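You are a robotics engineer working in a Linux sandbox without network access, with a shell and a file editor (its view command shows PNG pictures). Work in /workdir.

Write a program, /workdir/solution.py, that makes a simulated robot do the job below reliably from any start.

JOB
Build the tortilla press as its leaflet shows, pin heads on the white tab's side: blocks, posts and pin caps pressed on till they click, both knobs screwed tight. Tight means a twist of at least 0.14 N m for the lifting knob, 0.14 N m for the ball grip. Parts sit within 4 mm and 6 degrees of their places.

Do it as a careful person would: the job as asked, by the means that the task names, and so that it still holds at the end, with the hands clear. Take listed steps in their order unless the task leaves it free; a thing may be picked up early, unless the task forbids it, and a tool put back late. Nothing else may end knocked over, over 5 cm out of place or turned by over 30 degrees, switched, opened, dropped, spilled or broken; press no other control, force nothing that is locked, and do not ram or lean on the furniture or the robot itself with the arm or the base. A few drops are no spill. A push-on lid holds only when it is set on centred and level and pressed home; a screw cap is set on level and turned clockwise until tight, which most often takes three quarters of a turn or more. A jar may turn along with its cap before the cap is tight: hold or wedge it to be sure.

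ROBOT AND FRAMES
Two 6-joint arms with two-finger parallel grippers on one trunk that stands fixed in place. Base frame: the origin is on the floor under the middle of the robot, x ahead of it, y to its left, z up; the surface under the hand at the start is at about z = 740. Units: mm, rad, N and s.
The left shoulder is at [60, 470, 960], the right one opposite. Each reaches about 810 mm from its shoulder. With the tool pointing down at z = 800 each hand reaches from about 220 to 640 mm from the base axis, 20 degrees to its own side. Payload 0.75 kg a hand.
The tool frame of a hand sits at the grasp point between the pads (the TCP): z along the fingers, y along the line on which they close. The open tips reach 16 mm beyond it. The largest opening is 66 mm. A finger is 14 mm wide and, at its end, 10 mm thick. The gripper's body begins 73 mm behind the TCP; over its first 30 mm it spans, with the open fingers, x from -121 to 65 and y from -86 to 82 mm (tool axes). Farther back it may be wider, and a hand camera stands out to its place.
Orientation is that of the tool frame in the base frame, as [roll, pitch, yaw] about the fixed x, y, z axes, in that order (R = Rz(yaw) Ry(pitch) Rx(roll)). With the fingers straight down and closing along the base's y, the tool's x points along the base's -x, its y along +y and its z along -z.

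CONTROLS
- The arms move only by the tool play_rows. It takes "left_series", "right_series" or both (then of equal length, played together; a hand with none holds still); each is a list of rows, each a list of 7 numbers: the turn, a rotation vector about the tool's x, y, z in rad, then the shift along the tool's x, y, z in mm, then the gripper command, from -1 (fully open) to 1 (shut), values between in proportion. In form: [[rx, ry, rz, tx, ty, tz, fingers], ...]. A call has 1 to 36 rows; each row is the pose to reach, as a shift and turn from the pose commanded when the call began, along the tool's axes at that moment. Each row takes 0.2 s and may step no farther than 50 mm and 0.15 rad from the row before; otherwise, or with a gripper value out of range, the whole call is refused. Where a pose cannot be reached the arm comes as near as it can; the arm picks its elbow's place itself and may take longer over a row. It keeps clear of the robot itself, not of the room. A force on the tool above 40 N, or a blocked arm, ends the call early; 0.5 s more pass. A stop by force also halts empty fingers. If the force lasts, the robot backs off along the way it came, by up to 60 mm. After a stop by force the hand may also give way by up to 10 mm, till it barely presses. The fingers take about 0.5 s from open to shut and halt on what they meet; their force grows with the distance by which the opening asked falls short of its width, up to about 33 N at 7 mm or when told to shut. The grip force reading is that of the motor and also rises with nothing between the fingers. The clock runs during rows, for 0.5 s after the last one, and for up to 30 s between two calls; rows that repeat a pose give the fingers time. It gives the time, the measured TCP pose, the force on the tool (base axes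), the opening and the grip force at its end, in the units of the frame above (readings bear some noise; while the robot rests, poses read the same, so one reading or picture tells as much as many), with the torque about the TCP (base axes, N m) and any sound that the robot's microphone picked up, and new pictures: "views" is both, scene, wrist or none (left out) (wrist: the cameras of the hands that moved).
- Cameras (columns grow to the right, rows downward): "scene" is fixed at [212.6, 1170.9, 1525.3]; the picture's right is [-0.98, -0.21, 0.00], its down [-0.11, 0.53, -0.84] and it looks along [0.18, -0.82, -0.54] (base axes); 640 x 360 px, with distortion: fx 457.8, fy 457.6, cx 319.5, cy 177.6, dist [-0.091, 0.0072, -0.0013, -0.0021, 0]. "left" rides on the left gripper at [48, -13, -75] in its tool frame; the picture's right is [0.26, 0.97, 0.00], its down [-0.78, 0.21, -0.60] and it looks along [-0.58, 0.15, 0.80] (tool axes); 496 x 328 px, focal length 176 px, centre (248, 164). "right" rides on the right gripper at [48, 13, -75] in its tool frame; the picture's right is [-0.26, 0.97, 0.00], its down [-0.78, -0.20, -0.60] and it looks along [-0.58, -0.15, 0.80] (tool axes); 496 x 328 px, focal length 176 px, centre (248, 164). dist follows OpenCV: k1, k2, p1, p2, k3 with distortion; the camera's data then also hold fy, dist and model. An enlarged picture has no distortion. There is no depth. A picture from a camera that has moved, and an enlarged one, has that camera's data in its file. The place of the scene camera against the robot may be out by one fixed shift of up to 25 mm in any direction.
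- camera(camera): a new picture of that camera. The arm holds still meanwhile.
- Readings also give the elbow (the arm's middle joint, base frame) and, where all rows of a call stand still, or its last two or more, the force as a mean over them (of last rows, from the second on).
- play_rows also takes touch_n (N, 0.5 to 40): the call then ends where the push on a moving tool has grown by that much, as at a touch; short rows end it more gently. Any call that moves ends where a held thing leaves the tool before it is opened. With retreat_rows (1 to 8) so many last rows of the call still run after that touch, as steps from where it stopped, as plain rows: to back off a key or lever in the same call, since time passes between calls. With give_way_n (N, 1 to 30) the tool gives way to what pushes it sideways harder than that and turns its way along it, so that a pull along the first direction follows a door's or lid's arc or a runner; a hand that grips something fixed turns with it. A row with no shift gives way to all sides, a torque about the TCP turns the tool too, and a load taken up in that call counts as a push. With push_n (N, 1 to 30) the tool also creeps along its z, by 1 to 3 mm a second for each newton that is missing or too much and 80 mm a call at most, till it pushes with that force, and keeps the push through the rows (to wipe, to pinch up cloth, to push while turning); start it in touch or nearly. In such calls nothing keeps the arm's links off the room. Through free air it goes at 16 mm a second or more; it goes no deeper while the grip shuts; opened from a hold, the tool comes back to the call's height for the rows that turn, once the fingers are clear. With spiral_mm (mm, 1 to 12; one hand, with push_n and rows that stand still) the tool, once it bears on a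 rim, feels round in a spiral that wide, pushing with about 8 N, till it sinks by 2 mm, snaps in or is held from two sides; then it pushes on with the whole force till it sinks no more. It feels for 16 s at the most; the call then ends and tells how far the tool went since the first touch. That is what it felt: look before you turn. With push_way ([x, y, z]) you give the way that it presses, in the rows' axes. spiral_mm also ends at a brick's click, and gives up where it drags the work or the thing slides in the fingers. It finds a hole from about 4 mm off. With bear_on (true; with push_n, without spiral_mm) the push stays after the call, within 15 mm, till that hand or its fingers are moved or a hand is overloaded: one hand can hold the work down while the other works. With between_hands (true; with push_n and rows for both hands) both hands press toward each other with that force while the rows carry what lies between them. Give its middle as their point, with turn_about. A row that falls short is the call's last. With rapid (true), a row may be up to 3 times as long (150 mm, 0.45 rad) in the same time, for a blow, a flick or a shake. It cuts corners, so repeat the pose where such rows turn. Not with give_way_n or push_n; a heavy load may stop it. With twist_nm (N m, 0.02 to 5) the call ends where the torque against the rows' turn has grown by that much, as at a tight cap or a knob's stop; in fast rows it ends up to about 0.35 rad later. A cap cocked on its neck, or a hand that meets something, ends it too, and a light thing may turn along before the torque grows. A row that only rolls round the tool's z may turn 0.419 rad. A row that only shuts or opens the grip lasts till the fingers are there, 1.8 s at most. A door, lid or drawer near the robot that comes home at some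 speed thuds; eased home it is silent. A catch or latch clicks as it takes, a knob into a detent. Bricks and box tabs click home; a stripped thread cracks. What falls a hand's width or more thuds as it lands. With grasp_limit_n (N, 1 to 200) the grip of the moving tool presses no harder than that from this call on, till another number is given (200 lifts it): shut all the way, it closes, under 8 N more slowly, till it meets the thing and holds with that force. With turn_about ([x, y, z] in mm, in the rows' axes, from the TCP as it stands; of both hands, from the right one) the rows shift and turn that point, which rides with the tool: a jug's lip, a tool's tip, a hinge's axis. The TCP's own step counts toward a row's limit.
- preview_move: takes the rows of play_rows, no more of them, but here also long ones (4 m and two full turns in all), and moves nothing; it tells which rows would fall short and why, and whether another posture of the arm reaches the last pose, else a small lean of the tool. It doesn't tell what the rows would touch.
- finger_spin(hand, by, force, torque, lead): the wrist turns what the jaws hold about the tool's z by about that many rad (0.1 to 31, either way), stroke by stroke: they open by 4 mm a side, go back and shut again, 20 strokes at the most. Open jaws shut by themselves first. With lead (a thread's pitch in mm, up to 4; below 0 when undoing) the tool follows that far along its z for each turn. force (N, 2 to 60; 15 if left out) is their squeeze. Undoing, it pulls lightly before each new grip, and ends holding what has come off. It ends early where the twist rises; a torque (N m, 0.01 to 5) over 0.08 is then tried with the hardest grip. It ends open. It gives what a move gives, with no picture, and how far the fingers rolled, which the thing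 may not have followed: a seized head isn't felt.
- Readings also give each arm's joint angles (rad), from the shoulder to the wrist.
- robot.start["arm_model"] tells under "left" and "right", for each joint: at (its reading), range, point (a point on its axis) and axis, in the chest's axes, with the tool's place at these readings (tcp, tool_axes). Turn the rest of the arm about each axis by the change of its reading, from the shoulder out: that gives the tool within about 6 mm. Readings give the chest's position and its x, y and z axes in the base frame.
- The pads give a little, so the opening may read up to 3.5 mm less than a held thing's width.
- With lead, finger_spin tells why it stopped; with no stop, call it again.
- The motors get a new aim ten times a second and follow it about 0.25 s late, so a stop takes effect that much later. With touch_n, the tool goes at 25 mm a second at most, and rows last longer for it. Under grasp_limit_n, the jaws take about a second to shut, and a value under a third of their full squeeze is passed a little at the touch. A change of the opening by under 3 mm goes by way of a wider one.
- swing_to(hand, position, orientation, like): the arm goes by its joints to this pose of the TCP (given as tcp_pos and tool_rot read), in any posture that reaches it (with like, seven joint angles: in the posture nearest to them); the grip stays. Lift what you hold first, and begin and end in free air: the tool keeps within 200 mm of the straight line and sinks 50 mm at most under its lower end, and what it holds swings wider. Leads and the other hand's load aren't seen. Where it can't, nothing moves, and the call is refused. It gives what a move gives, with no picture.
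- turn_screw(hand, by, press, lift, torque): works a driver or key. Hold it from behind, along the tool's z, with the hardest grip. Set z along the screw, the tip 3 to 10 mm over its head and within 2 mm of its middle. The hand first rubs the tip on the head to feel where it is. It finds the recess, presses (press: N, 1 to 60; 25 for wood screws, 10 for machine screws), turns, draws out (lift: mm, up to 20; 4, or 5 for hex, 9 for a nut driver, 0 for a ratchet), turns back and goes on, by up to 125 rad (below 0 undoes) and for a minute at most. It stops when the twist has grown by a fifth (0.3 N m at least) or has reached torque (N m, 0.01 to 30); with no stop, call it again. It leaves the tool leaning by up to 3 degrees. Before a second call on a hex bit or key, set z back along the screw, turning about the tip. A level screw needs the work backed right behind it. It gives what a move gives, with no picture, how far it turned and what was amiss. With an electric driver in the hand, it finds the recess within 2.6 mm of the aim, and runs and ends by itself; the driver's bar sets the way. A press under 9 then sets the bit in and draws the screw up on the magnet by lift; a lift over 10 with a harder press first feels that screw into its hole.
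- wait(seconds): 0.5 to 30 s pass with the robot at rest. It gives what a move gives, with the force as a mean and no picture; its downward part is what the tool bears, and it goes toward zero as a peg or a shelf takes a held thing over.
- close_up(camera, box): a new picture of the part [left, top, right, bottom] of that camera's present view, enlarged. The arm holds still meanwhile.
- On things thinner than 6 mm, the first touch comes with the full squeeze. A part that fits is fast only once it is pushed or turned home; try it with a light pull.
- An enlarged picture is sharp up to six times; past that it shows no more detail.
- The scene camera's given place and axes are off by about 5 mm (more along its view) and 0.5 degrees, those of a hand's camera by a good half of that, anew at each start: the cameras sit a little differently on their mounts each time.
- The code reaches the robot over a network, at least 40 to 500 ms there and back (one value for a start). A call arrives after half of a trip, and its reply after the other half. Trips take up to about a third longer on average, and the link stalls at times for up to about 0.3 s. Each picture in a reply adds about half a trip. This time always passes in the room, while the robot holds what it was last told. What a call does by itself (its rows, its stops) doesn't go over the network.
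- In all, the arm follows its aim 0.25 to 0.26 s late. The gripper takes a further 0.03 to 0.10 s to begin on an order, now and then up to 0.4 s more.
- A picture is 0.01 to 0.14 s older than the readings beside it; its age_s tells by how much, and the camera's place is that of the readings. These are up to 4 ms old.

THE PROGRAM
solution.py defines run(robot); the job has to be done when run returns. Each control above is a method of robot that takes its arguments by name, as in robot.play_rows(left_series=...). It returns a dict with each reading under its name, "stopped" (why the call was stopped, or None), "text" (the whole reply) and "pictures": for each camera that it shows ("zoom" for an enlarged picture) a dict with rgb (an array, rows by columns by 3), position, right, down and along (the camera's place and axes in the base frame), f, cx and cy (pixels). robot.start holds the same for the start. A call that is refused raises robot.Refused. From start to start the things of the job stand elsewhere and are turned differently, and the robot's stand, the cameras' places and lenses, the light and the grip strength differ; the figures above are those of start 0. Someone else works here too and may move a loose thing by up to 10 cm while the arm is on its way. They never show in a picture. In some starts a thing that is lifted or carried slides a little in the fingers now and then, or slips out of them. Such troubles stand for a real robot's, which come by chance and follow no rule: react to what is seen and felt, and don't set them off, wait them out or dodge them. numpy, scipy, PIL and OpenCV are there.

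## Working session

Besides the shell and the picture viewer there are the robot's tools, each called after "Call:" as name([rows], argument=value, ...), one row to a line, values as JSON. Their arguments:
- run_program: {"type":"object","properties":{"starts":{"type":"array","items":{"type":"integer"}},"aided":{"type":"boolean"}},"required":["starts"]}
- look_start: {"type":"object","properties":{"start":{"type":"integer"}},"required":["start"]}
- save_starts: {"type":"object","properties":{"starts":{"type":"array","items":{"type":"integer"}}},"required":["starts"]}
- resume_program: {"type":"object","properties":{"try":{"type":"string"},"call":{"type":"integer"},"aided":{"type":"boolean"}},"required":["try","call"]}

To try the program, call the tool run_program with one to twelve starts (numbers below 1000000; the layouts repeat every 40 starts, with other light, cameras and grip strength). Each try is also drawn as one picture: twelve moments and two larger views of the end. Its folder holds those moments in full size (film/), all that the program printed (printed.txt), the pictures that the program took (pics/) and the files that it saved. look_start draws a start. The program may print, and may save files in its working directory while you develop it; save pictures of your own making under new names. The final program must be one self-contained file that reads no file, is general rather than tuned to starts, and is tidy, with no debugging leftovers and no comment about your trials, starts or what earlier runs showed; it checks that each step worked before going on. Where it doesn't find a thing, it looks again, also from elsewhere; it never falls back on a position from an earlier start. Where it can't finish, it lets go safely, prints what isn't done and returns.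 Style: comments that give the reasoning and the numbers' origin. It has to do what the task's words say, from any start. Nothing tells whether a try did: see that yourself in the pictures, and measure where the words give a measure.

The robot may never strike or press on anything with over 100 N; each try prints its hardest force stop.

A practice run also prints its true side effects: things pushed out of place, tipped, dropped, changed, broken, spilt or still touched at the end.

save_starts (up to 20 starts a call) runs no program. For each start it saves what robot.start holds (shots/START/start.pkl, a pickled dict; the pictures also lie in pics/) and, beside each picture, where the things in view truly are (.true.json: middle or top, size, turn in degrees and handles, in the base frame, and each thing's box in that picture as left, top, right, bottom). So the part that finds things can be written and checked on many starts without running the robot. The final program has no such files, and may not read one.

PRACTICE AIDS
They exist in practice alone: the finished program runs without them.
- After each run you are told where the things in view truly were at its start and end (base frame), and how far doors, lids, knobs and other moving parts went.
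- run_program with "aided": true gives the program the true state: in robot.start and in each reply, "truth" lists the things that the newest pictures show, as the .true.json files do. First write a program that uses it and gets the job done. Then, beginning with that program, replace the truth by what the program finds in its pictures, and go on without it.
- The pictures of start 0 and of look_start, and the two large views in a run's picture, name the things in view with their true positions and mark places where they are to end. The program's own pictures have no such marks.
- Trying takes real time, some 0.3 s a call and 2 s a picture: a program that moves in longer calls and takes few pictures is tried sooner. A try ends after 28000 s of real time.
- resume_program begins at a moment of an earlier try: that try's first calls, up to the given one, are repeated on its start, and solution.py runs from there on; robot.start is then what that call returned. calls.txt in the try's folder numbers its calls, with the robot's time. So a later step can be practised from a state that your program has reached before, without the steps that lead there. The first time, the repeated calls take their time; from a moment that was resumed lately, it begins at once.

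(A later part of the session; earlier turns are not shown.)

```bash
cd /workdir; cat src/c_vision.py src/d_belief.py
```

```text
# ----------------------------------------------------------------------------------------------
# Fitting shapes to the edges in pictures
# ----------------------------------------------------------------------------------------------
# Brightness and two colour differences. The colours count double: shadows and wood grain are
# mostly steps in brightness, the outlines of the parts are steps in colour too.
OPPONENT = np.array([[0.33, 0.34, 0.33], [1.6, -1.6, 0.0], [0.8, 0.8, -1.6]], np.float32)

# The materials as Gaussians over (log R/G, log G/B, log G), with the table's own colour moved to
# TABLE_TINT: name, mean, standard deviations, correlations (first with second, first with third,
# second with third).
TABLE_TINT = np.array([0.19, 0.28])
MATERIALS = [
    ("table", (0.19, 0.28, 5.08), (0.03, 0.05, 0.25), (0.6, -0.4, -0.3)),
    ("dark", (0.34, 0.21, 4.3), (0.08, 0.11, 0.35), (0.85, 0.0, 0.0)),
    ("oak", (0.39, 0.50, 4.65), (0.08, 0.12, 0.35), (0.7, -0.4, -0.3)),
    ("white", (0.04, 0.03, 5.3), (0.04, 0.05, 0.25), (0.5, 0.0, 0.0)),
    ("grey", (0.03, -0.02, 4.6), (0.08, 0.10, 0.4), (0.7, 0.0, 0.0)),
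    ("black", (0.03, -0.02, 3.5), (0.11, 0.13, 0.4), (0.6, 0.0, 0.0)),
    ("green", (-0.55, 0.42, 4.4), (0.22, 0.14, 0.4), (-0.5, 0.0, 0.0)),
    ("red", (1.05, 0.05, 3.9), (0.25, 0.10, 0.4), (0.3, -0.5, 0.0)),
]
# What each kind of piece may look like.
LOOKS = {"dark": ("dark",), "oak": ("oak",), "dowel": ("table", "oak"), "white": ("white", "grey"),
         "steel": ("white", "grey", "black"), "black": ("black", "grey"), "green": ("green",),
         "red": ("red",), "wood": ("dark", "oak"), "table": ("table",)}


def log_colours(rgb):
    logs = np.log(np.asarray(rgb, np.float32) + 6)
    return np.stack([logs[..., 0] - logs[..., 1], logs[..., 1] - logs[..., 2], logs[..., 1]], -1)


def table_tint(rgb):
    """The colour cast of a camera, from the table's colour in a wide picture (mean shift)."""
    values, mode = log_colours(rgb[::3, ::3]).reshape(-1, 3), np.r_[TABLE_TINT, 5.1]
    for width in (1.6, 1.2, 1.0, 1.0, 1.0):
        weights = np.exp(-0.5 * (((values - mode) / (width * np.array([0.05, 0.08, 0.3]))) ** 2).sum(1))
        mode = weights @ values / (weights.sum() + 1e-9)
    return mode[:2] - TABLE_TINT


class Picture:
    def __init__(self, data, tint=(0.0, 0.0)):
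        self.rgb = np.asarray(data["rgb"], np.uint8)
        self.height, self.width = self.rgb.shape[:2]
        self.f, self.centre = data["f"], np.array([data["cx"], data["cy"]]) - 0.5
        self.read = frame(square(np.array([data["right"], data["down"], data["along"]]).T),
                          data["position"])
        smooth = cv2.GaussianBlur(self.rgb.astype(np.float32), (0, 0), 0.6)
        self.colours = smooth @ OPPONENT.T
        self.logs = log_colours(smooth) - np.float32([*tint, 0])
        self.steps, self.odds = None, None

    def looks(self, kind):
        """For each pixel the chance that it shows this kind of piece."""
        if self.odds is None:
            odds = {}
            for name, mean, deviations, (ab, ac, bc) in MATERIALS:
                cover = np.outer(deviations, deviations) * [[1, ab, ac], [ab, 1, bc], [ac, bc, 1]]
                whiten = np.linalg.inv(np.linalg.cholesky(cover)).astype(np.float32)
                far = (((self.logs - np.float32(mean)) @ whiten.T) ** 2) @ np.ones(3, np.float32)
                # Student's t with 9 degrees of freedom: shadows and glare lie far out.
                odds[name] = odds.get(name, 0) + np.linalg.det(whiten) / (1 + far / 9) ** 6
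            total = sum(odds.values()) + np.float32(0.02)
            self.odds = {look: sum(odds[name] for name in names) / total for look, names in LOOKS.items()}
        return self.odds[kind]

    def project(self, points):
        return self.f * points[..., :2] / np.maximum(points[..., 2:], 1.0) + self.centre

    def rays(self, pixels):
        flat = (np.asarray(pixels, float) - self.centre) / self.f
        return np.concatenate([flat, np.ones_like(flat[..., :1])], -1)

    def inside(self, pixels, margin=0):
        return ((pixels >= margin) & (pixels <= np.array([self.width, self.height]) - 1 - margin)).all(-1)

    def sample(self, image, pixels):
        flat = pixels.reshape(len(pixels), -1, 2).astype(np.float32)
        values = cv2.remap(image, flat, None, cv2.INTER_LINEAR, borderMode=cv2.BORDER_REPLICATE)
        return values.reshape(pixels.shape[:-1] + image.shape[2:])

    def step_maps(self):
        """For 8 directions: how strong a step across that direction each pixel shows (0 to 1)."""
        if self.steps is None:
            smooth = cv2.GaussianBlur(self.colours, (0, 0), 0.7)
            level = cv2.GaussianBlur(smooth[..., 0], (0, 0), 2.0)[..., None] + 20
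            du = cv2.Sobel(smooth, cv2.CV_32F, 1, 0, scale=1 / 8) / level
            dv = cv2.Sobel(smooth, cv2.CV_32F, 0, 1, scale=1 / 8) / level
            uu, uv, vv = (du * du).sum(-1), (du * dv).sum(-1), (dv * dv).sum(-1)
            self.steps = np.zeros((8,) + uu.shape, np.float32)
            for k in range(8):
                c, s = np.cos(k * np.pi / 8), np.sin(k * np.pi / 8)
                across = c * c * uu + 2 * c * s * uv + s * s * vv
                along = uu + vv - across
                strength = np.sqrt(np.maximum(across - 4 * along, 0))
                self.steps[k] = cv2.dilate(strength / (strength + 0.04), np.ones((3, 3)))
        return self.steps

    def find_steps(self, pixels, normals, kinds, span):
        """The four best steps within span pixels across each point: offsets, appeal and strengths.
        On an outline, a step appeals in full only where the piece's colour ends at it."""
        offsets = np.arange(-span - 2, span + 3)
        tangents = normals[:, ::-1] * [1, -1]
        grid = (pixels[:, None, None] + offsets[:, None, None] * normals[:, None, None]
                + np.array([-1.5, 0, 1.5])[:, None] * tangents[:, None, None])
        profile = self.sample(self.colours, grid).mean(2)
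        slope = np.linalg.norm(profile[:, 2:] - profile[:, :-2], axis=-1) / 2
        before, peak, after = slope[:, :-2], slope[:, 1:-1], slope[:, 2:]
        level = (profile[:, :-4, 0] + profile[:, 4:, 0]) / 2 + 20
        strength = np.where((peak > before) & (peak >= after), peak / level, 0)
        at = offsets[2:-2] + np.clip((after - before) / (2 * (2 * peak - before - after) + 1e-6), -0.5, 0.5)
        strength = strength ** 2 / (strength ** 2 + 0.035 ** 2)
        appeal = strength.copy()
        for kind in set(kinds) - {""}:
            which = kinds == kind
            own = self.sample(self.looks(kind), grid[which]).mean(2)
            appeal[which] *= 0.2 + 0.8 * np.clip(1.5 * (own[:, :-4] - own[:, 4:]), 0, 1)
            strength[which] *= 0.6 + 0.4 * np.clip(2 * own[:, :-4], 0, 1)
        best = np.argsort(-appeal, 1)[:, :4]
        return [np.take_along_axis(values, best, 1) for values in (at, appeal, strength)]


class Outline:
    """Points along the visible edges of a shape in one picture."""

    def __init__(self, picture, shape, pose, blockers=(), spacing=4.0, most=400):
        """pose and the blockers' poses are given in the camera's frame."""
        eye = inv(pose)[:3, 3]
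        starts, ends, out, piece = shape.edges(eye)
        a, b = apply(pose, starts), apply(pose, ends)
        length = np.linalg.norm(picture.project(a) - picture.project(b), axis=1)
        length = np.minimum(length, 3 * picture.width) * (np.maximum(a[:, 2], b[:, 2]) > 20)
        total = np.r_[0, np.cumsum(length)]
        along = np.arange(spacing / 2, total[-1], spacing)
        edge = np.searchsorted(total, along, "right") - 1
        share = (along - total[edge]) / length[edge]
        points = starts[edge] + share[:, None] * (ends - starts)[edge]
        seen = apply(pose, points)
        keep = np.flatnonzero((seen[:, 2] > 20) & picture.inside(picture.project(seen), 4)
                              & (points[:, 2] > shape.true_from))
        keep = keep[~shape.hides(points[keep], eye, piece[edge[keep]])]
        for other, other_pose in blockers:
            back = inv(other_pose)
            keep = keep[~other.hides(apply(back, seen[keep]), back[:3, 3])]
        self.in_view = len(keep) / max(len(along), 1)
        if len(keep) > most:
            spacing *= len(keep) / most
            keep = keep[np.linspace(0, len(keep) - 1, most).astype(int)]
        edge = edge[keep]
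        self.scale = picture.f / seen[keep, 2]
        # Neighbouring points err alike: 32 pixels or 12 mm of an edge are worth one reading.
        self.worth = spacing / np.maximum(32, 12 * self.scale)
        self.picture, self.points, self.piece = picture, points[keep], piece[edge]
        self.ways, self.out = unit(ends - starts)[edge], out[edge]
        self.pixels = picture.project(seen[keep])
        tangents = unit(picture.project(apply(pose, self.points + 0.1 * self.ways)) - self.pixels)
        self.normals = tangents[:, ::-1] * [1, -1]
        outward = picture.project(apply(pose, self.points + 0.1 * self.out)) - self.pixels
        self.normals *= np.where(np.sum(outward * self.normals, 1) < 0, -1, 1)[:, None]
        self.outer = self.out.any(1)
        self.kinds = np.where(self.outer, np.array([p.colour or "" for p in shape.pieces])[self.piece], "")

    def best_shift(self, reach):
        """The shift in pixels, up to reach, that lays the outline best on the picture's steps."""
        maps = self.picture.step_maps()
        bins = np.round(np.arctan2(self.normals[:, 1], self.normals[:, 0]) / (np.pi / 8)).astype(int) % 8
        rim, size = reach + 4, 2 * reach + 1
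        padded = np.pad(maps, ((0, 0), (rim, rim), (rim, rim)), constant_values=0.2)
        own = {kind: np.pad(self.picture.looks(kind), rim, mode="edge") for kind in set(self.kinds) - {""}}

        def window(image, pixel):
            u, v = np.round(pixel).astype(int) + 4
            return image[v:v + size, u:u + size]

        score = np.zeros((size, size), np.float32)
        for k, pixel, normal, kind in zip(bins, self.pixels, self.normals, self.kinds):
            if kind:
                ends = window(own[kind], pixel - 3 * normal) - window(own[kind], pixel + 3 * normal)
                score += window(padded[k], pixel) * (0.2 + 0.8 * np.maximum(ends, 0))
            else:
                score += 0.4 * window(padded[k], pixel)
        score = cv2.GaussianBlur(score, (0, 0), 1.0)
        v, u = np.mgrid[-reach:reach + 1, -reach:reach + 1]
        best = np.argmax(score * (1 - 0.15 * (u * u + v * v) / reach ** 2))
        return np.array([u.flat[best], v.flat[best]], float)

    def rates(self, pose):
        """Pixels that each point moves in u and v for a shift and turn of the shape in its own axes."""
        seen = apply(pose, self.points)
        slope = np.zeros((len(seen), 2, 3))
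        slope[:, 0, 0] = slope[:, 1, 1] = 1
        slope[:, :, 2] = -seen[:, :2] / seen[:, 2:]
        slope = (slope * (self.picture.f / seen[:, 2])[:, None, None]) @ pose[:3, :3]
        return np.concatenate([slope, np.cross(self.points[:, None], slope)], 2)


def nudged(pose, step):
    return pose @ frame(rot(step[3:]), step[:3])


def own_difference(A, B):
    D = inv(A) @ B
    return np.r_[D[:3, 3], rotvec(D)]


class Fit:
    """The pose of a shape in the camera's frame, from pictures taken at one place.

    spread is the covariance of the guess, as a shift and turn in the shape's own axes.
    support is the share of the visible outline that found its edge, details the same without the
    shape's main piece."""

    def __init__(self, pictures, shape, guess, spread, blockers=(), start=None):
        self.pose = guess if start is None else start
        self.support, self.details, self.count, self.spread = 0.0, 0.0, 0, spread
        weight = np.linalg.inv(spread)
        widest = sorted(pictures, key=lambda picture: picture.f)[:1]
        if start is None:
            self.slide(widest[0], shape, spread, blockers)
        for used, span, widths in ((widest, 20, (12, 8, 5)), (pictures, 9, (4, 2.5, 1.5)),
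                                   (pictures, 4, (1.5, 1.0, 0.8))):
            self.outlines = [Outline(picture, shape, self.pose, blockers) for picture in used]
            self.outlines = [outline for outline in self.outlines if len(outline.points)]
            self.count = sum(len(outline.points) for outline in self.outlines)
            if self.count < 8:
                self.support = 0.0
                continue
            found = [o.picture.find_steps(o.pixels, o.normals, o.kinds, span) for o in self.outlines]
            offsets, appeal, strengths = (np.vstack(column) for column in zip(*found))
            rates = np.vstack([np.einsum("nk,nkj->nj", o.normals, o.rates(self.pose)) for o in self.outlines])
            trust = np.concatenate([np.where(o.outer, 1.0, 0.5) * o.worth for o in self.outlines])
            scale = np.concatenate([o.scale for o in self.outlines])
            prior, step = own_difference(guess, self.pose), np.zeros(6)
            for width in np.repeat(widths, 3):
                # The shapes themselves are good to about 0.1 mm.
                error = np.hypot(0.5 * width, 0.1 * scale)
                misses = (offsets - (rates @ step)[:, None]) / error[:, None]
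                odds = appeal * np.exp(-0.5 * (misses / 2) ** 2)
                shares = odds / (odds.sum(1, keepdims=True) + 0.1)
                worth = trust / error ** 2
                information = (rates.T * (shares.sum(1) * worth)) @ rates + weight
                step = np.linalg.solve(information, rates.T @ ((shares * offsets).sum(1) * worth) - weight @ prior)
            self.pose, self.spread = nudged(self.pose, step), np.linalg.inv(information)
            self.hits = (strengths * np.exp(-0.5 * (misses / 3) ** 2)).max(1)
            self.support = float(np.average(self.hits, weights=trust))
            minor = np.concatenate([o.piece != 0 for o in self.outlines])
            self.details = self.hits[minor].sum() / (minor.sum() + 2)
        off = own_difference(guess, self.pose)
        self.surprise = float(np.sqrt(off @ weight @ off))

    def slide(self, picture, shape, spread, blockers):
        """A first, wide search: the outline slides over the picture as a whole."""
        outline = Outline(picture, shape, self.pose, blockers, most=200)
        if len(outline.points) < 8:
            return
        rates = outline.rates(self.pose).mean(0)
        pixel_spread = rates @ spread @ rates.T
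        reach = int(np.clip(3 * np.sqrt(np.linalg.eigvalsh(pixel_spread)[-1]), 4, 90))
        gain = spread @ rates.T @ np.linalg.inv(pixel_spread + 0.01 * np.eye(2))
        self.pose = nudged(self.pose, gain @ outline.best_shift(reach))


def carry(T):
    """Takes a small shift and turn of one frame to that of a frame which stands at T in it."""
    R, p = T[:3, :3], T[:3, 3]
    A = np.zeros((6, 6))
    A[:3, :3] = A[3:, 3:] = R.T
    A[:3, 3:] = R.T @ np.cross(np.eye(3), p).T
    return A


def carried(spread, T):
    return carry(T) @ spread @ carry(T).T


def spread_of(shifts, degrees):
    return np.diag(np.r_[np.ones(3) * shifts, np.ones(3) * degrees * DEG] ** 2)
# ----------------------------------------------------------------------------------------------
# What is known: a Kalman filter over the arms' errors and the poses of all things
# ----------------------------------------------------------------------------------------------
class Belief:
    """The unknowns come in sixes. Each six belongs to an Offset, which holds its best value."""
    SIZE = 6 * 32

    def __init__(self):
        self.cover, self.offsets = np.zeros((self.SIZE, self.SIZE)), []

    def spread(self, rates):
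        return rates @ self.cover @ rates.T

    def settle(self, rates, before, change, after):
        """Something that depends on the unknowns by these rates was known with the covariance
        before. A measurement changed it, and left the covariance after."""
        gain = self.cover @ rates.T @ np.linalg.inv(before)
        for offset, step in zip(self.offsets, (gain @ change).reshape(-1, 6)):
            offset.nudge(step)
        cover = self.cover - gain @ (before - after) @ gain.T
        self.cover = (cover + cover.T) / 2

    def observe(self, rates, miss, errors):
        before = self.spread(rates) + np.diag(np.square(errors))
        self.settle(rates, before, np.asarray(miss, float), 0 * before)


class Offset:
    """Six unknowns: a pose, or a value for each joint."""

    def __init__(self, belief, value, spread):
        self.belief, self.slot = belief, slice(6 * len(belief.offsets), 6 * len(belief.offsets) + 6)
        belief.offsets.append(self)
        self.rates = np.eye(belief.SIZE)[self.slot]
        self.reset(value, spread)

    def nudge(self, step):
        self.value = nudged(self.value, step) if self.value.ndim == 2 else self.value + step

    def loosen(self, spread, keep=1.0):
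        self.belief.cover[self.slot] *= keep
        self.belief.cover[:, self.slot] *= keep
        self.belief.cover[self.slot, self.slot] += spread

    def reset(self, value, spread):
        self.value = np.array(value, float)
        self.loosen(spread, keep=0.0)

    def follow(self, value, rates):
        """From now on it stands for something that depends on the unknowns by these rates."""
        change = np.eye(self.belief.SIZE)
        change[self.slot] = rates
        self.value, self.belief.cover = value, change @ self.belief.cover @ change.T

    def upon(self, pose, rates):
        return pose @ self.value, carry(self.value) @ rates + self.rates


def relative(outer, inner):
    """One (pose, rates) pair as seen from another."""
    pose = inv(outer[0]) @ inner[0]
    return pose, inner[1] - carry(pose) @ outer[1]


ROOM = (np.eye(4), np.zeros((6, Belief.SIZE)))


class Thing:
    """A part. It rides on its holder: an arm, another part, or nothing."""

    def __init__(self, belief, kind, pose, spread):
        self.kind, self.holder, self.place = kind, None, Offset(belief, pose, spread)

    def shape(self):
        return SHAPES[self.kind]

    @property
    def pose(self):
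        return self.place.value if self.holder is None else self.holder.pose @ self.place.value

    @property
    def root(self):
        return self.holder.root if isinstance(self.holder, Thing) else self

    @property
    def middle(self):
        return apply(self.pose, self.shape.middle)

    def known(self):
        return self.place.upon(*(ROOM if self.holder is None else self.holder.known()))

    def ride_on(self, holder):
        self.place.follow(*relative(ROOM if holder is None else holder.known(), self.known()))
        self.holder = holder

    def loosen(self, shifts, degrees):
        """It may have moved by so much, about its middle and along the room's axes."""
        self.place.loosen(carried(spread_of(shifts, degrees), inv(shift(*self.middle)) @ self.pose))
```

```bash
cd /workdir; cat src/e_arm.py
```

```text
# ----------------------------------------------------------------------------------------------
# The arms
# ----------------------------------------------------------------------------------------------
# Lengths from the robot's arm model: shoulder to elbow, elbow to wrist, wrist to TCP.
UPPER_ARM, FOREARM, WRIST = np.array([59.55, 0.0, 300.0]), 300.0, 199.8
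JOINTS = [0, 1, 3, 4, 5, 6]          # the readings' third angle is always 0
# Measured in free motion: how far each joint gives way (rad for each N m).
GIVE = np.array([14, 8, 7, 17, 17, 65]) / 1000
OPEN, EMPTY = 66.0, 2.5              # the thinnest thing to hold, a pin's shank, reads 4.5 mm or more
# The robot's own stand reaches this far ahead and this high (probed with preview_move, plus 12 mm).
STAND = (180.0, 858.0)
HAND_CORNERS = np.vstack([piece.corners for piece in HAND_BODY])


class Trouble(Exception):
    """A step didn't work out; it may be tried again. lost is a thing that has to be looked for."""

    def __init__(self, what, lost=None):
        super().__init__(what)
        self.lost = lost


def about_y(angle):
    c, s = np.cos(angle), np.sin(angle)
    return np.array([[c, 0, s], [0, 1, 0], [-s, 0, c]])


def about_z(angle):
    c, s = np.cos(angle), np.sin(angle)
    return np.array([[c, -s, 0], [s, c, 0], [0, 0, 1]])


class Posture:
    def __init__(self, arm, q):
        waist = about_z(-arm.sign * q[0])
        self.upper = waist @ about_y(q[1])
        self.fore = waist @ about_y(q[1] + q[2])
        rolled = self.fore @ about_z(-arm.sign * q[3])
        R = rolled @ about_y(q[4]) @ about_z(-arm.sign * q[5])
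        self.elbow = arm.shoulder + self.upper @ UPPER_ARM
        self.wrist = self.elbow + FOREARM * self.fore[:, 2]
        self.tool = frame(R, self.wrist + WRIST * R[:, 2])
        self.axes = np.array([-arm.sign * Z, waist[:, 1], waist[:, 1], -arm.sign * self.fore[:, 2],
                              rolled[:, 1], -arm.sign * R[:, 2]])
        self.pivots = np.array([arm.shoulder] * 2 + [self.elbow] + [self.wrist] * 3)

    def rates(self, point):
        """The shift of a point on the hand, and the hand's turn, for a turn of each joint."""
        return np.vstack([np.cross(self.axes, point - self.pivots).T, self.axes.T])

    def torques(self, point, force, torque=(0, 0, 0)):
        return self.rates(point).T @ np.r_[np.asarray(force) / 1000, torque]

    def sag(self):
        """How far each command must lie from its joint to bear the arm's weight (fitted to the
        readings in many postures)."""
        links = np.array([self.upper[:, 2], self.fore[:, 2], self.tool[:3, 2]])
        weights = [[0, 0, 0], [15.5, 12, 3.8], [0, 9.5, 2.4], [0, 0, 7], [0, 0, 6], [0, 0, 0]]
        return np.sum(self.axes @ np.cross(links, Z).T * weights, 1) / 1000

    def friction(self):
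        """How far each joint trails its command as it moves; the shoulder does so more under load."""
        return np.array([3, 7.7 + 340 * abs(self.sag()[1]), 7.5, 3, 3.5, 3]) / 1000


class Arm:
    """Joint angles here are always those that the motors read; poses are the true ones, as far
    as the pictures have told the difference."""

    def __init__(self, link, belief, corner, side, start):
        self.link, self.corner, self.side, self.sign = link, corner, side, 1 if side == "left" else -1
        self.shoulder = np.round(start["chest position"]) + (60, 470 * self.sign, 0)
        self.q, self.opening = None, OPEN
        # The part in the fingers, the same if the arm bears it, how it was taken, what it rode on
        # before, and the seat that it is bound for.
        self.held = self.load = self.hold = self.taken_from = self.fitting = None
        self.zero = Offset(belief, np.zeros(6), np.diag(np.array([1, 1, 1, 2.5, 2.5, 2.5]) * DEG) ** 2)
        self.flex = Offset(belief, [0, -0.42, -0.44, 0, 0, 0], np.diag([0, 0.25, 0.27, 0.6, 0.5, 0]) ** 2)
        self.drift = Offset(belief, np.zeros(6), spread_of(0.8, 0.25))
        self.read(start)
        self.lens = Picture(start["pictures"][side])
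        self.tint = np.zeros(2)
        self.read_mount = inv(Posture(self, self.q).tool) @ self.lens.read
        self.mount = Offset(belief, self.read_mount, spread_of(2.5, 0.3))
        self.command, self.ways, self.trims = self.felt_command, np.ones(6, int), np.zeros((2, 6))

    # Where the arm is
    def angles(self, tool):
        """The joint angles that give a pose (or each of an array of them), with the elbow up and the
        wrist bent down. Out of reach, the elbow's angle says so by being straight."""
        x, y, z = np.moveaxis(tool[..., :3, 3] - WRIST * tool[..., :3, 2] - self.shoulder, -1, 0)
        upper, out = np.linalg.norm(UPPER_ARM), np.hypot(x, y)
        bend = np.arccos(np.clip((out ** 2 + z ** 2 - upper ** 2 - FOREARM ** 2) / (2 * upper * FOREARM), -1, 1))
        lean = np.arctan2(out, z) - np.arctan2(FOREARM * np.sin(bend), upper + FOREARM * np.cos(bend))
        crank, heading = np.arctan2(UPPER_ARM[0], UPPER_ARM[2]), np.arctan2(y, x)
        c, s, cos, sin = np.cos(heading), np.sin(heading), np.cos(lean + bend), np.sin(lean + bend)
        fore = np.stack([c * cos, s * cos, -sin, -s, c, 0 * c, c * sin, s * sin, cos], -1)
        R = fore.reshape(x.shape + (3, 3)) @ tool[..., :3, :3]
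        return np.stack([-self.sign * heading, lean - crank, bend + crank,
                         -self.sign * np.arctan2(R[..., 1, 2], R[..., 0, 2]), np.arccos(np.clip(R[..., 2, 2], -1, 1)),
                         -self.sign * np.arctan2(R[..., 2, 1], -R[..., 2, 0])], -1)

    def sag(self, q, force=(0, 0, 0)):
        """As Posture.sag, with the load's weight and a force that the TCP exerts."""
        posture, weight = Posture(self, q), WEIGHTS.get(self.load.kind, 0) if self.load else 0
        return posture.sag() + GIVE * posture.torques(posture.tool[:3, 3], force + weight * Z)

    def true_posture(self, q):
        return Posture(self, q + self.zero.value + self.flex.value * self.sag(q))

    def pose_at(self, q):
        return nudged(self.true_posture(q).tool, self.drift.value)

    def solve(self, tool):
        q = self.angles(tool @ inv(nudged(np.eye(4), self.drift.value))) - self.zero.value
        return q - self.flex.value * self.sag(q)

    def effort(self, tool):
        """How awkward a pose is: 0 is easy, infinite is out of reach. Near a straight elbow or wrist
        the joints must go far for a small step of the hand, and friction spoils the aim."""
        _, _, elbow, twist, bend, roll = np.moveaxis(self.angles(tool) - self.zero.value, -1, 0)
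        room = np.stack([elbow - 0.42, 1.9 - abs(twist), bend - 0.2, 2.1 - bend, 2.95 - abs(roll)], -1)
        cost = np.clip(1 - room / [0.55, 1.0, 0.4, 0.2, 0.3], 0, 1) ** 2 @ [3, 1, 1, 1, 1]
        x, z = (tool[..., k, :3] @ HAND_CORNERS.T + tool[..., k, 3:] for k in (0, 2))
        free = (tool[..., 0, 3] > 205) & ((x > STAND[0]) | (z > STAND[1])).all(-1)
        return np.where(free & self.has_room(tool) & (room.min(-1) > 0), cost, np.inf)[()]

    def has_room(self, tool, slack=0.0):
        """Whether the hand's body keeps clear of the leaflet and of the next kit on the table. The
        leaflet stands behind all parts, over 400 mm from the table's edge, and leans back by 27
        degrees. The next kit begins 780 mm from the table's end and is up to 80 mm high."""
        x, y, z = (tool[..., k, :3] @ HAND_CORNERS.T + tool[..., k, 3:] for k in range(3))
        leaflet = np.maximum(tool[..., 0, 3:], self.corner[0] + 375) + 30 + 0.45 * (z - TABLE)
        return ((x < leaflet + slack) & ((y < self.corner[1] + 790) | (z > TABLE + 88 - slack))).all(-1)

    def raised(self, pose, height):
        """A pose lifted to a height, and drawn in if that is out of reach."""
        if height > pose[2, 3]:
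            pose = moved(pose, (height - pose[2, 3]) * Z)
            for _ in range(12):
                if self.angles(pose)[2] < 0.45:
                    pose = moved(pose, 8 * unit((self.shoulder - pose[:3, 3]) * [1, 1, 0]))
        return pose

    @property
    def pose(self):
        return self.pose_at(self.q)

    @property
    def eye(self):
        return self.pose @ self.mount.value

    def known(self):
        posture = self.true_posture(self.q)
        rates = np.kron(np.eye(2), posture.tool[:3, :3].T) @ posture.rates(posture.tool[:3, 3])
        return self.pose, rates @ self.zero.rates + rates * self.sag(self.q) @ self.flex.rates + self.drift.rates

    def known_eye(self):
        return self.mount.upon(*self.known())

    def read(self, reply):
        def value(name):
            return reply[f"{self.side}_{name}"]

        roll, pitch, yaw = value("tool_rot")
        tool = frame(rot(yaw * Z) @ rot(pitch * Y) @ rot(roll * X), value("tcp_pos"))
        self.arrive(self.angles(tool))
        self.gap = value("finger_gap")
        self.force = np.array(reply.get(f"{self.side}_mean force", value("wrist_force")), float)
        self.twist = -float(np.dot(value("torque"), tool[:3, 2]))
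        # The forces are reckoned from the motors, so they tell how far off the command lies.
        posture = Posture(self, self.q)
        self.strain = GIVE * posture.torques(posture.wrist, self.force, value("torque"))
        self.felt_command = Posture(self, self.q + posture.sag() - self.strain).tool

    def arrive(self, q):
        """The error that the joints' zeros and flex don't explain changes over about 150 mm."""
        if self.q is not None:
            way = difference(Posture(self, self.q).tool, Posture(self, q).tool)
            keep = np.exp(-(np.linalg.norm(way[:3]) + 150 * np.linalg.norm(way[3:])) / 150)
            self.drift.value *= keep
            self.drift.loosen((1 - keep ** 2) * spread_of(0.8, 0.25), keep)
        self.q = q

    # Moving
    def lead(self, q, force=(0, 0, 0)):
        """The joints' commands that bring them to these angles, with a force at the TCP. Each is
        led by its friction in the way that it is going, and by what has been learnt about that way."""
        return q + self.sag(q, force) + (2 * self.ways - 1) * Posture(self, q).friction() + self.trims[self.ways, range(6)]

    def commands(self, path):
        poses, before = [], self.q
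        for q in path:
            self.ways, before = np.where(np.abs(q - before) > 0.0004, q > before, self.ways), q
            poses.append(Posture(self, self.lead(q)).tool)
        return poses

    def rows(self, poses):
        """The poses, with more put in wherever a step is longer than a row may be."""
        steps, before = [], self.command
        for pose in poses:
            way = own_difference(before, pose)
            limit = 0.41 if np.abs(way[:5]).max() < 1e-6 else 0.145
            count = int(max(np.linalg.norm(way[:3]) / 48, np.linalg.norm(way[3:]) / limit)) + 1
            steps += [between(before, pose, (k + 1) / count) for k in range(count)]
            before = pose
        return steps

    def series(self, poses):
        ways = [own_difference(self.command, pose) for pose in poses]
        return [[*map(float, way[3:]), *map(float, way[:3]), float(1 - 2 * self.opening / OPEN)] for way in ways]

    def play(self, poses, **options):
        """Goes through commanded poses."""
        while poses:
            poses = self.rows(poses)
            now, poses = poses[:36], poses[36:]
            self.link.play({self: now}, **options)

    def follow(self, path):
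        self.play(self.commands(path))

    def line(self, goal, speed=150.0, ease=True, start=None):
        """Joint angles for a straight way to a pose, slow at its end; speed in mm a second."""
        start = self.pose if start is None else start
        way = difference(start, goal)
        length = max(np.linalg.norm(way[:3]), 200 * np.linalg.norm(way[3:]), 1e-6)
        left, step = [0.0], 1.5 if ease else speed / 5
        while left[-1] + step < length:
            left.append(left[-1] + step)
            step = min(2 * step, speed / 5)
        return [self.solve(between(goal, start, rest / length)) for rest in left[::-1]]

    def miss(self, goal, point):
        """How far a point of the hand (in its own axes) is from where the goal has it, and the turn."""
        return difference(self.pose @ shift(*point), goal @ shift(*point))

    def close_in(self, goal, way, within, point=(0, 0, 0), tries=8):
        """Brings a point of the hand within so many mm of a goal, from which it will go on along a way.
        The joints stick and slip by 2 to 4 mrad, so small corrections fail. But a slow run-up
        from the same side ends in much the same place each time, and that can be trimmed."""
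        q = self.solve(goal)
        back = self.solve(moved(goal, -3 * way)) - q
        self.ways = np.where(np.abs(back) > 0.0005, back < 0, self.ways)
        back -= (2 * self.ways - 1) * (2 * Posture(self, q).friction() + 0.009)
        trims = self.trims.copy()
        for count in range(tries):
            aim = self.lead(q)
            self.play([Posture(self, aim + share * back).tool for share in (0.6, 1, 0.7, 0.4, 0.2, 0.1, 0, 0)])
            # Friction alone may show as 15 N, or hold a joint back by 12 mrad more than usual, but not both.
            if np.linalg.norm(self.force) > 15 and np.abs(self.trims[self.ways, range(6)] + q - self.q).max() > 0.012:
                self.trims = trims
                raise Trouble("something is in the hand's way")
            self.learn(q, 0.35 if count else 0.7)
            miss = self.miss(goal, point)
            along = miss[:3] @ way
            if max(np.linalg.norm(miss[:3] - along * way), abs(along) / 2.5, 40 * np.linalg.norm(miss[3:])) < within:
                return

    def learn(self, q, share):
        """The joints should have come to these angles. Most of the miss holds for either way."""
        step = share * np.clip(q - self.q, -0.02, 0.02)
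        self.trims += 0.75 * step
        self.trims[self.ways, range(6)] += 0.25 * step

    def glide(self, goal, speed=60.0):
        """Straight on to a pose. Joints that have hardly any way to go are left as they stick."""
        path = self.line(goal, speed)
        way = path[-1] - self.solve(frame(goal[:3, :3], self.pose[:3, 3]))
        way = np.where(np.abs(path[-1] - self.q) > 0.02, path[-1] - self.q, way)
        self.ways = np.where(np.abs(way) > 0.008, way > 0, self.ways)
        self.play([Posture(self, self.lead(q)).tool for q in path + path[-1:]])

    def leaning(self, goal, force, yielding=False):
        """Commands that lean on what holds the hand at a goal. They are worked out joint by joint,
        so that the force has no part that would shove the work sideways. A yielding hand only
        stands against the force: it is not helped over its own friction."""
        q = self.solve(goal)
        aim = q + self.sag(q, force) + self.trims.mean(0) if yielding else self.lead(q, force)
        return [Posture(self, q).tool for q in np.linspace(self.angles(self.command), aim, 6)[[1, 2, 3, 4, 5, 5, 5]]]

    def set_fingers(self, opening, rows=2, **options):
        self.opening = float(np.clip(opening, 0, OPEN))
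        self.play([self.command] * rows, **options)

    # Looking
    def shoot(self, points=None, margin=0.0, finest=0.2):
        """A picture of these points of the room with a margin round them, or of the whole view.
        It is not enlarged beyond finest mm to a pixel."""
        size = np.array([self.lens.width, self.lens.height], float)
        middle, share = size / 2, 1.0
        if points is not None:
            seen = apply(inv(self.eye), points)
            pixels, depth = self.lens.project(seen), np.maximum(seen[:, 2:], 30)
            room = 1.2 * margin * self.lens.f / depth
            low, high = np.clip((pixels - room).min(0), 0, size), np.clip((pixels + room).max(0), 0, size)
            share = np.clip(max(*(high - low) / size, finest * self.lens.f / np.median(depth)), 1 / 6, 1)
            middle = np.clip((low + high) / 2, share * size / 2, size - share * size / 2)
        return self.enlarge(middle - share * size / 2, share)

    def enlarge(self, corner, share):
        size = np.array([self.lens.width, self.lens.height], float)
        corners = np.r_[corner, corner + share * size].clip(0, np.r_[size, size])
        reply = self.link.call("close_up", camera=self.side, box=[float(v) for v in corners])
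        picture = Picture(reply["pictures"]["zoom"], self.tint)
        self.arrive(self.angles(picture.read @ inv(self.read_mount)))
        return picture


class Link:
    """Calls the robot and hands the readings to both arms. It also keeps count of the sounds:
    a part snaps as it clicks home, and pops if it comes loose again."""

    def __init__(self, robot):
        self.robot, self.arms, self.reply = robot, [], robot.start
        self.snaps, self.pops, self.cracked = 0, 0, False

    def call(self, control, **arguments):
        try:
            self.reply = getattr(self.robot, control)(**arguments)
        except self.robot.Refused as refusal:
            raise Trouble(f"the robot refused: {refusal}") from None
        sounds = " ".join(line for line in self.reply["text"].splitlines() if line.startswith("heard"))
        self.snaps += sounds.count("snap")
        self.pops += sounds.count("pop")
        self.cracked |= "crack" in sounds
        if "clock" in self.reply:
            for arm in self.arms:
                arm.read(self.reply)
        return self.reply

    def play(self, moves, **options):
        """One call of rows, for one arm or both."""
        series = {f"{arm.side}_series": arm.series(poses) for arm, poses in moves.items()}
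        stopped = self.call("play_rows", **series, **options)["stopped"]
        for arm, poses in moves.items():
            # After a stop the robot takes the measured pose for its command.
            arm.command = Posture(arm, arm.q).tool if stopped else poses[-1]
        for arm in self.arms:
            if arm.held and arm.gap < EMPTY:
                part = arm.held
                part.ride_on(None if arm.load else arm.taken_from)
                arm.held = arm.load = None
                raise Trouble(f"the {part.kind} slipped out of the fingers", lost=part)
        if stopped and not ("twist_nm" in options and "torque" in stopped):
            raise Trouble(f"the arm was stopped: {stopped}")
```

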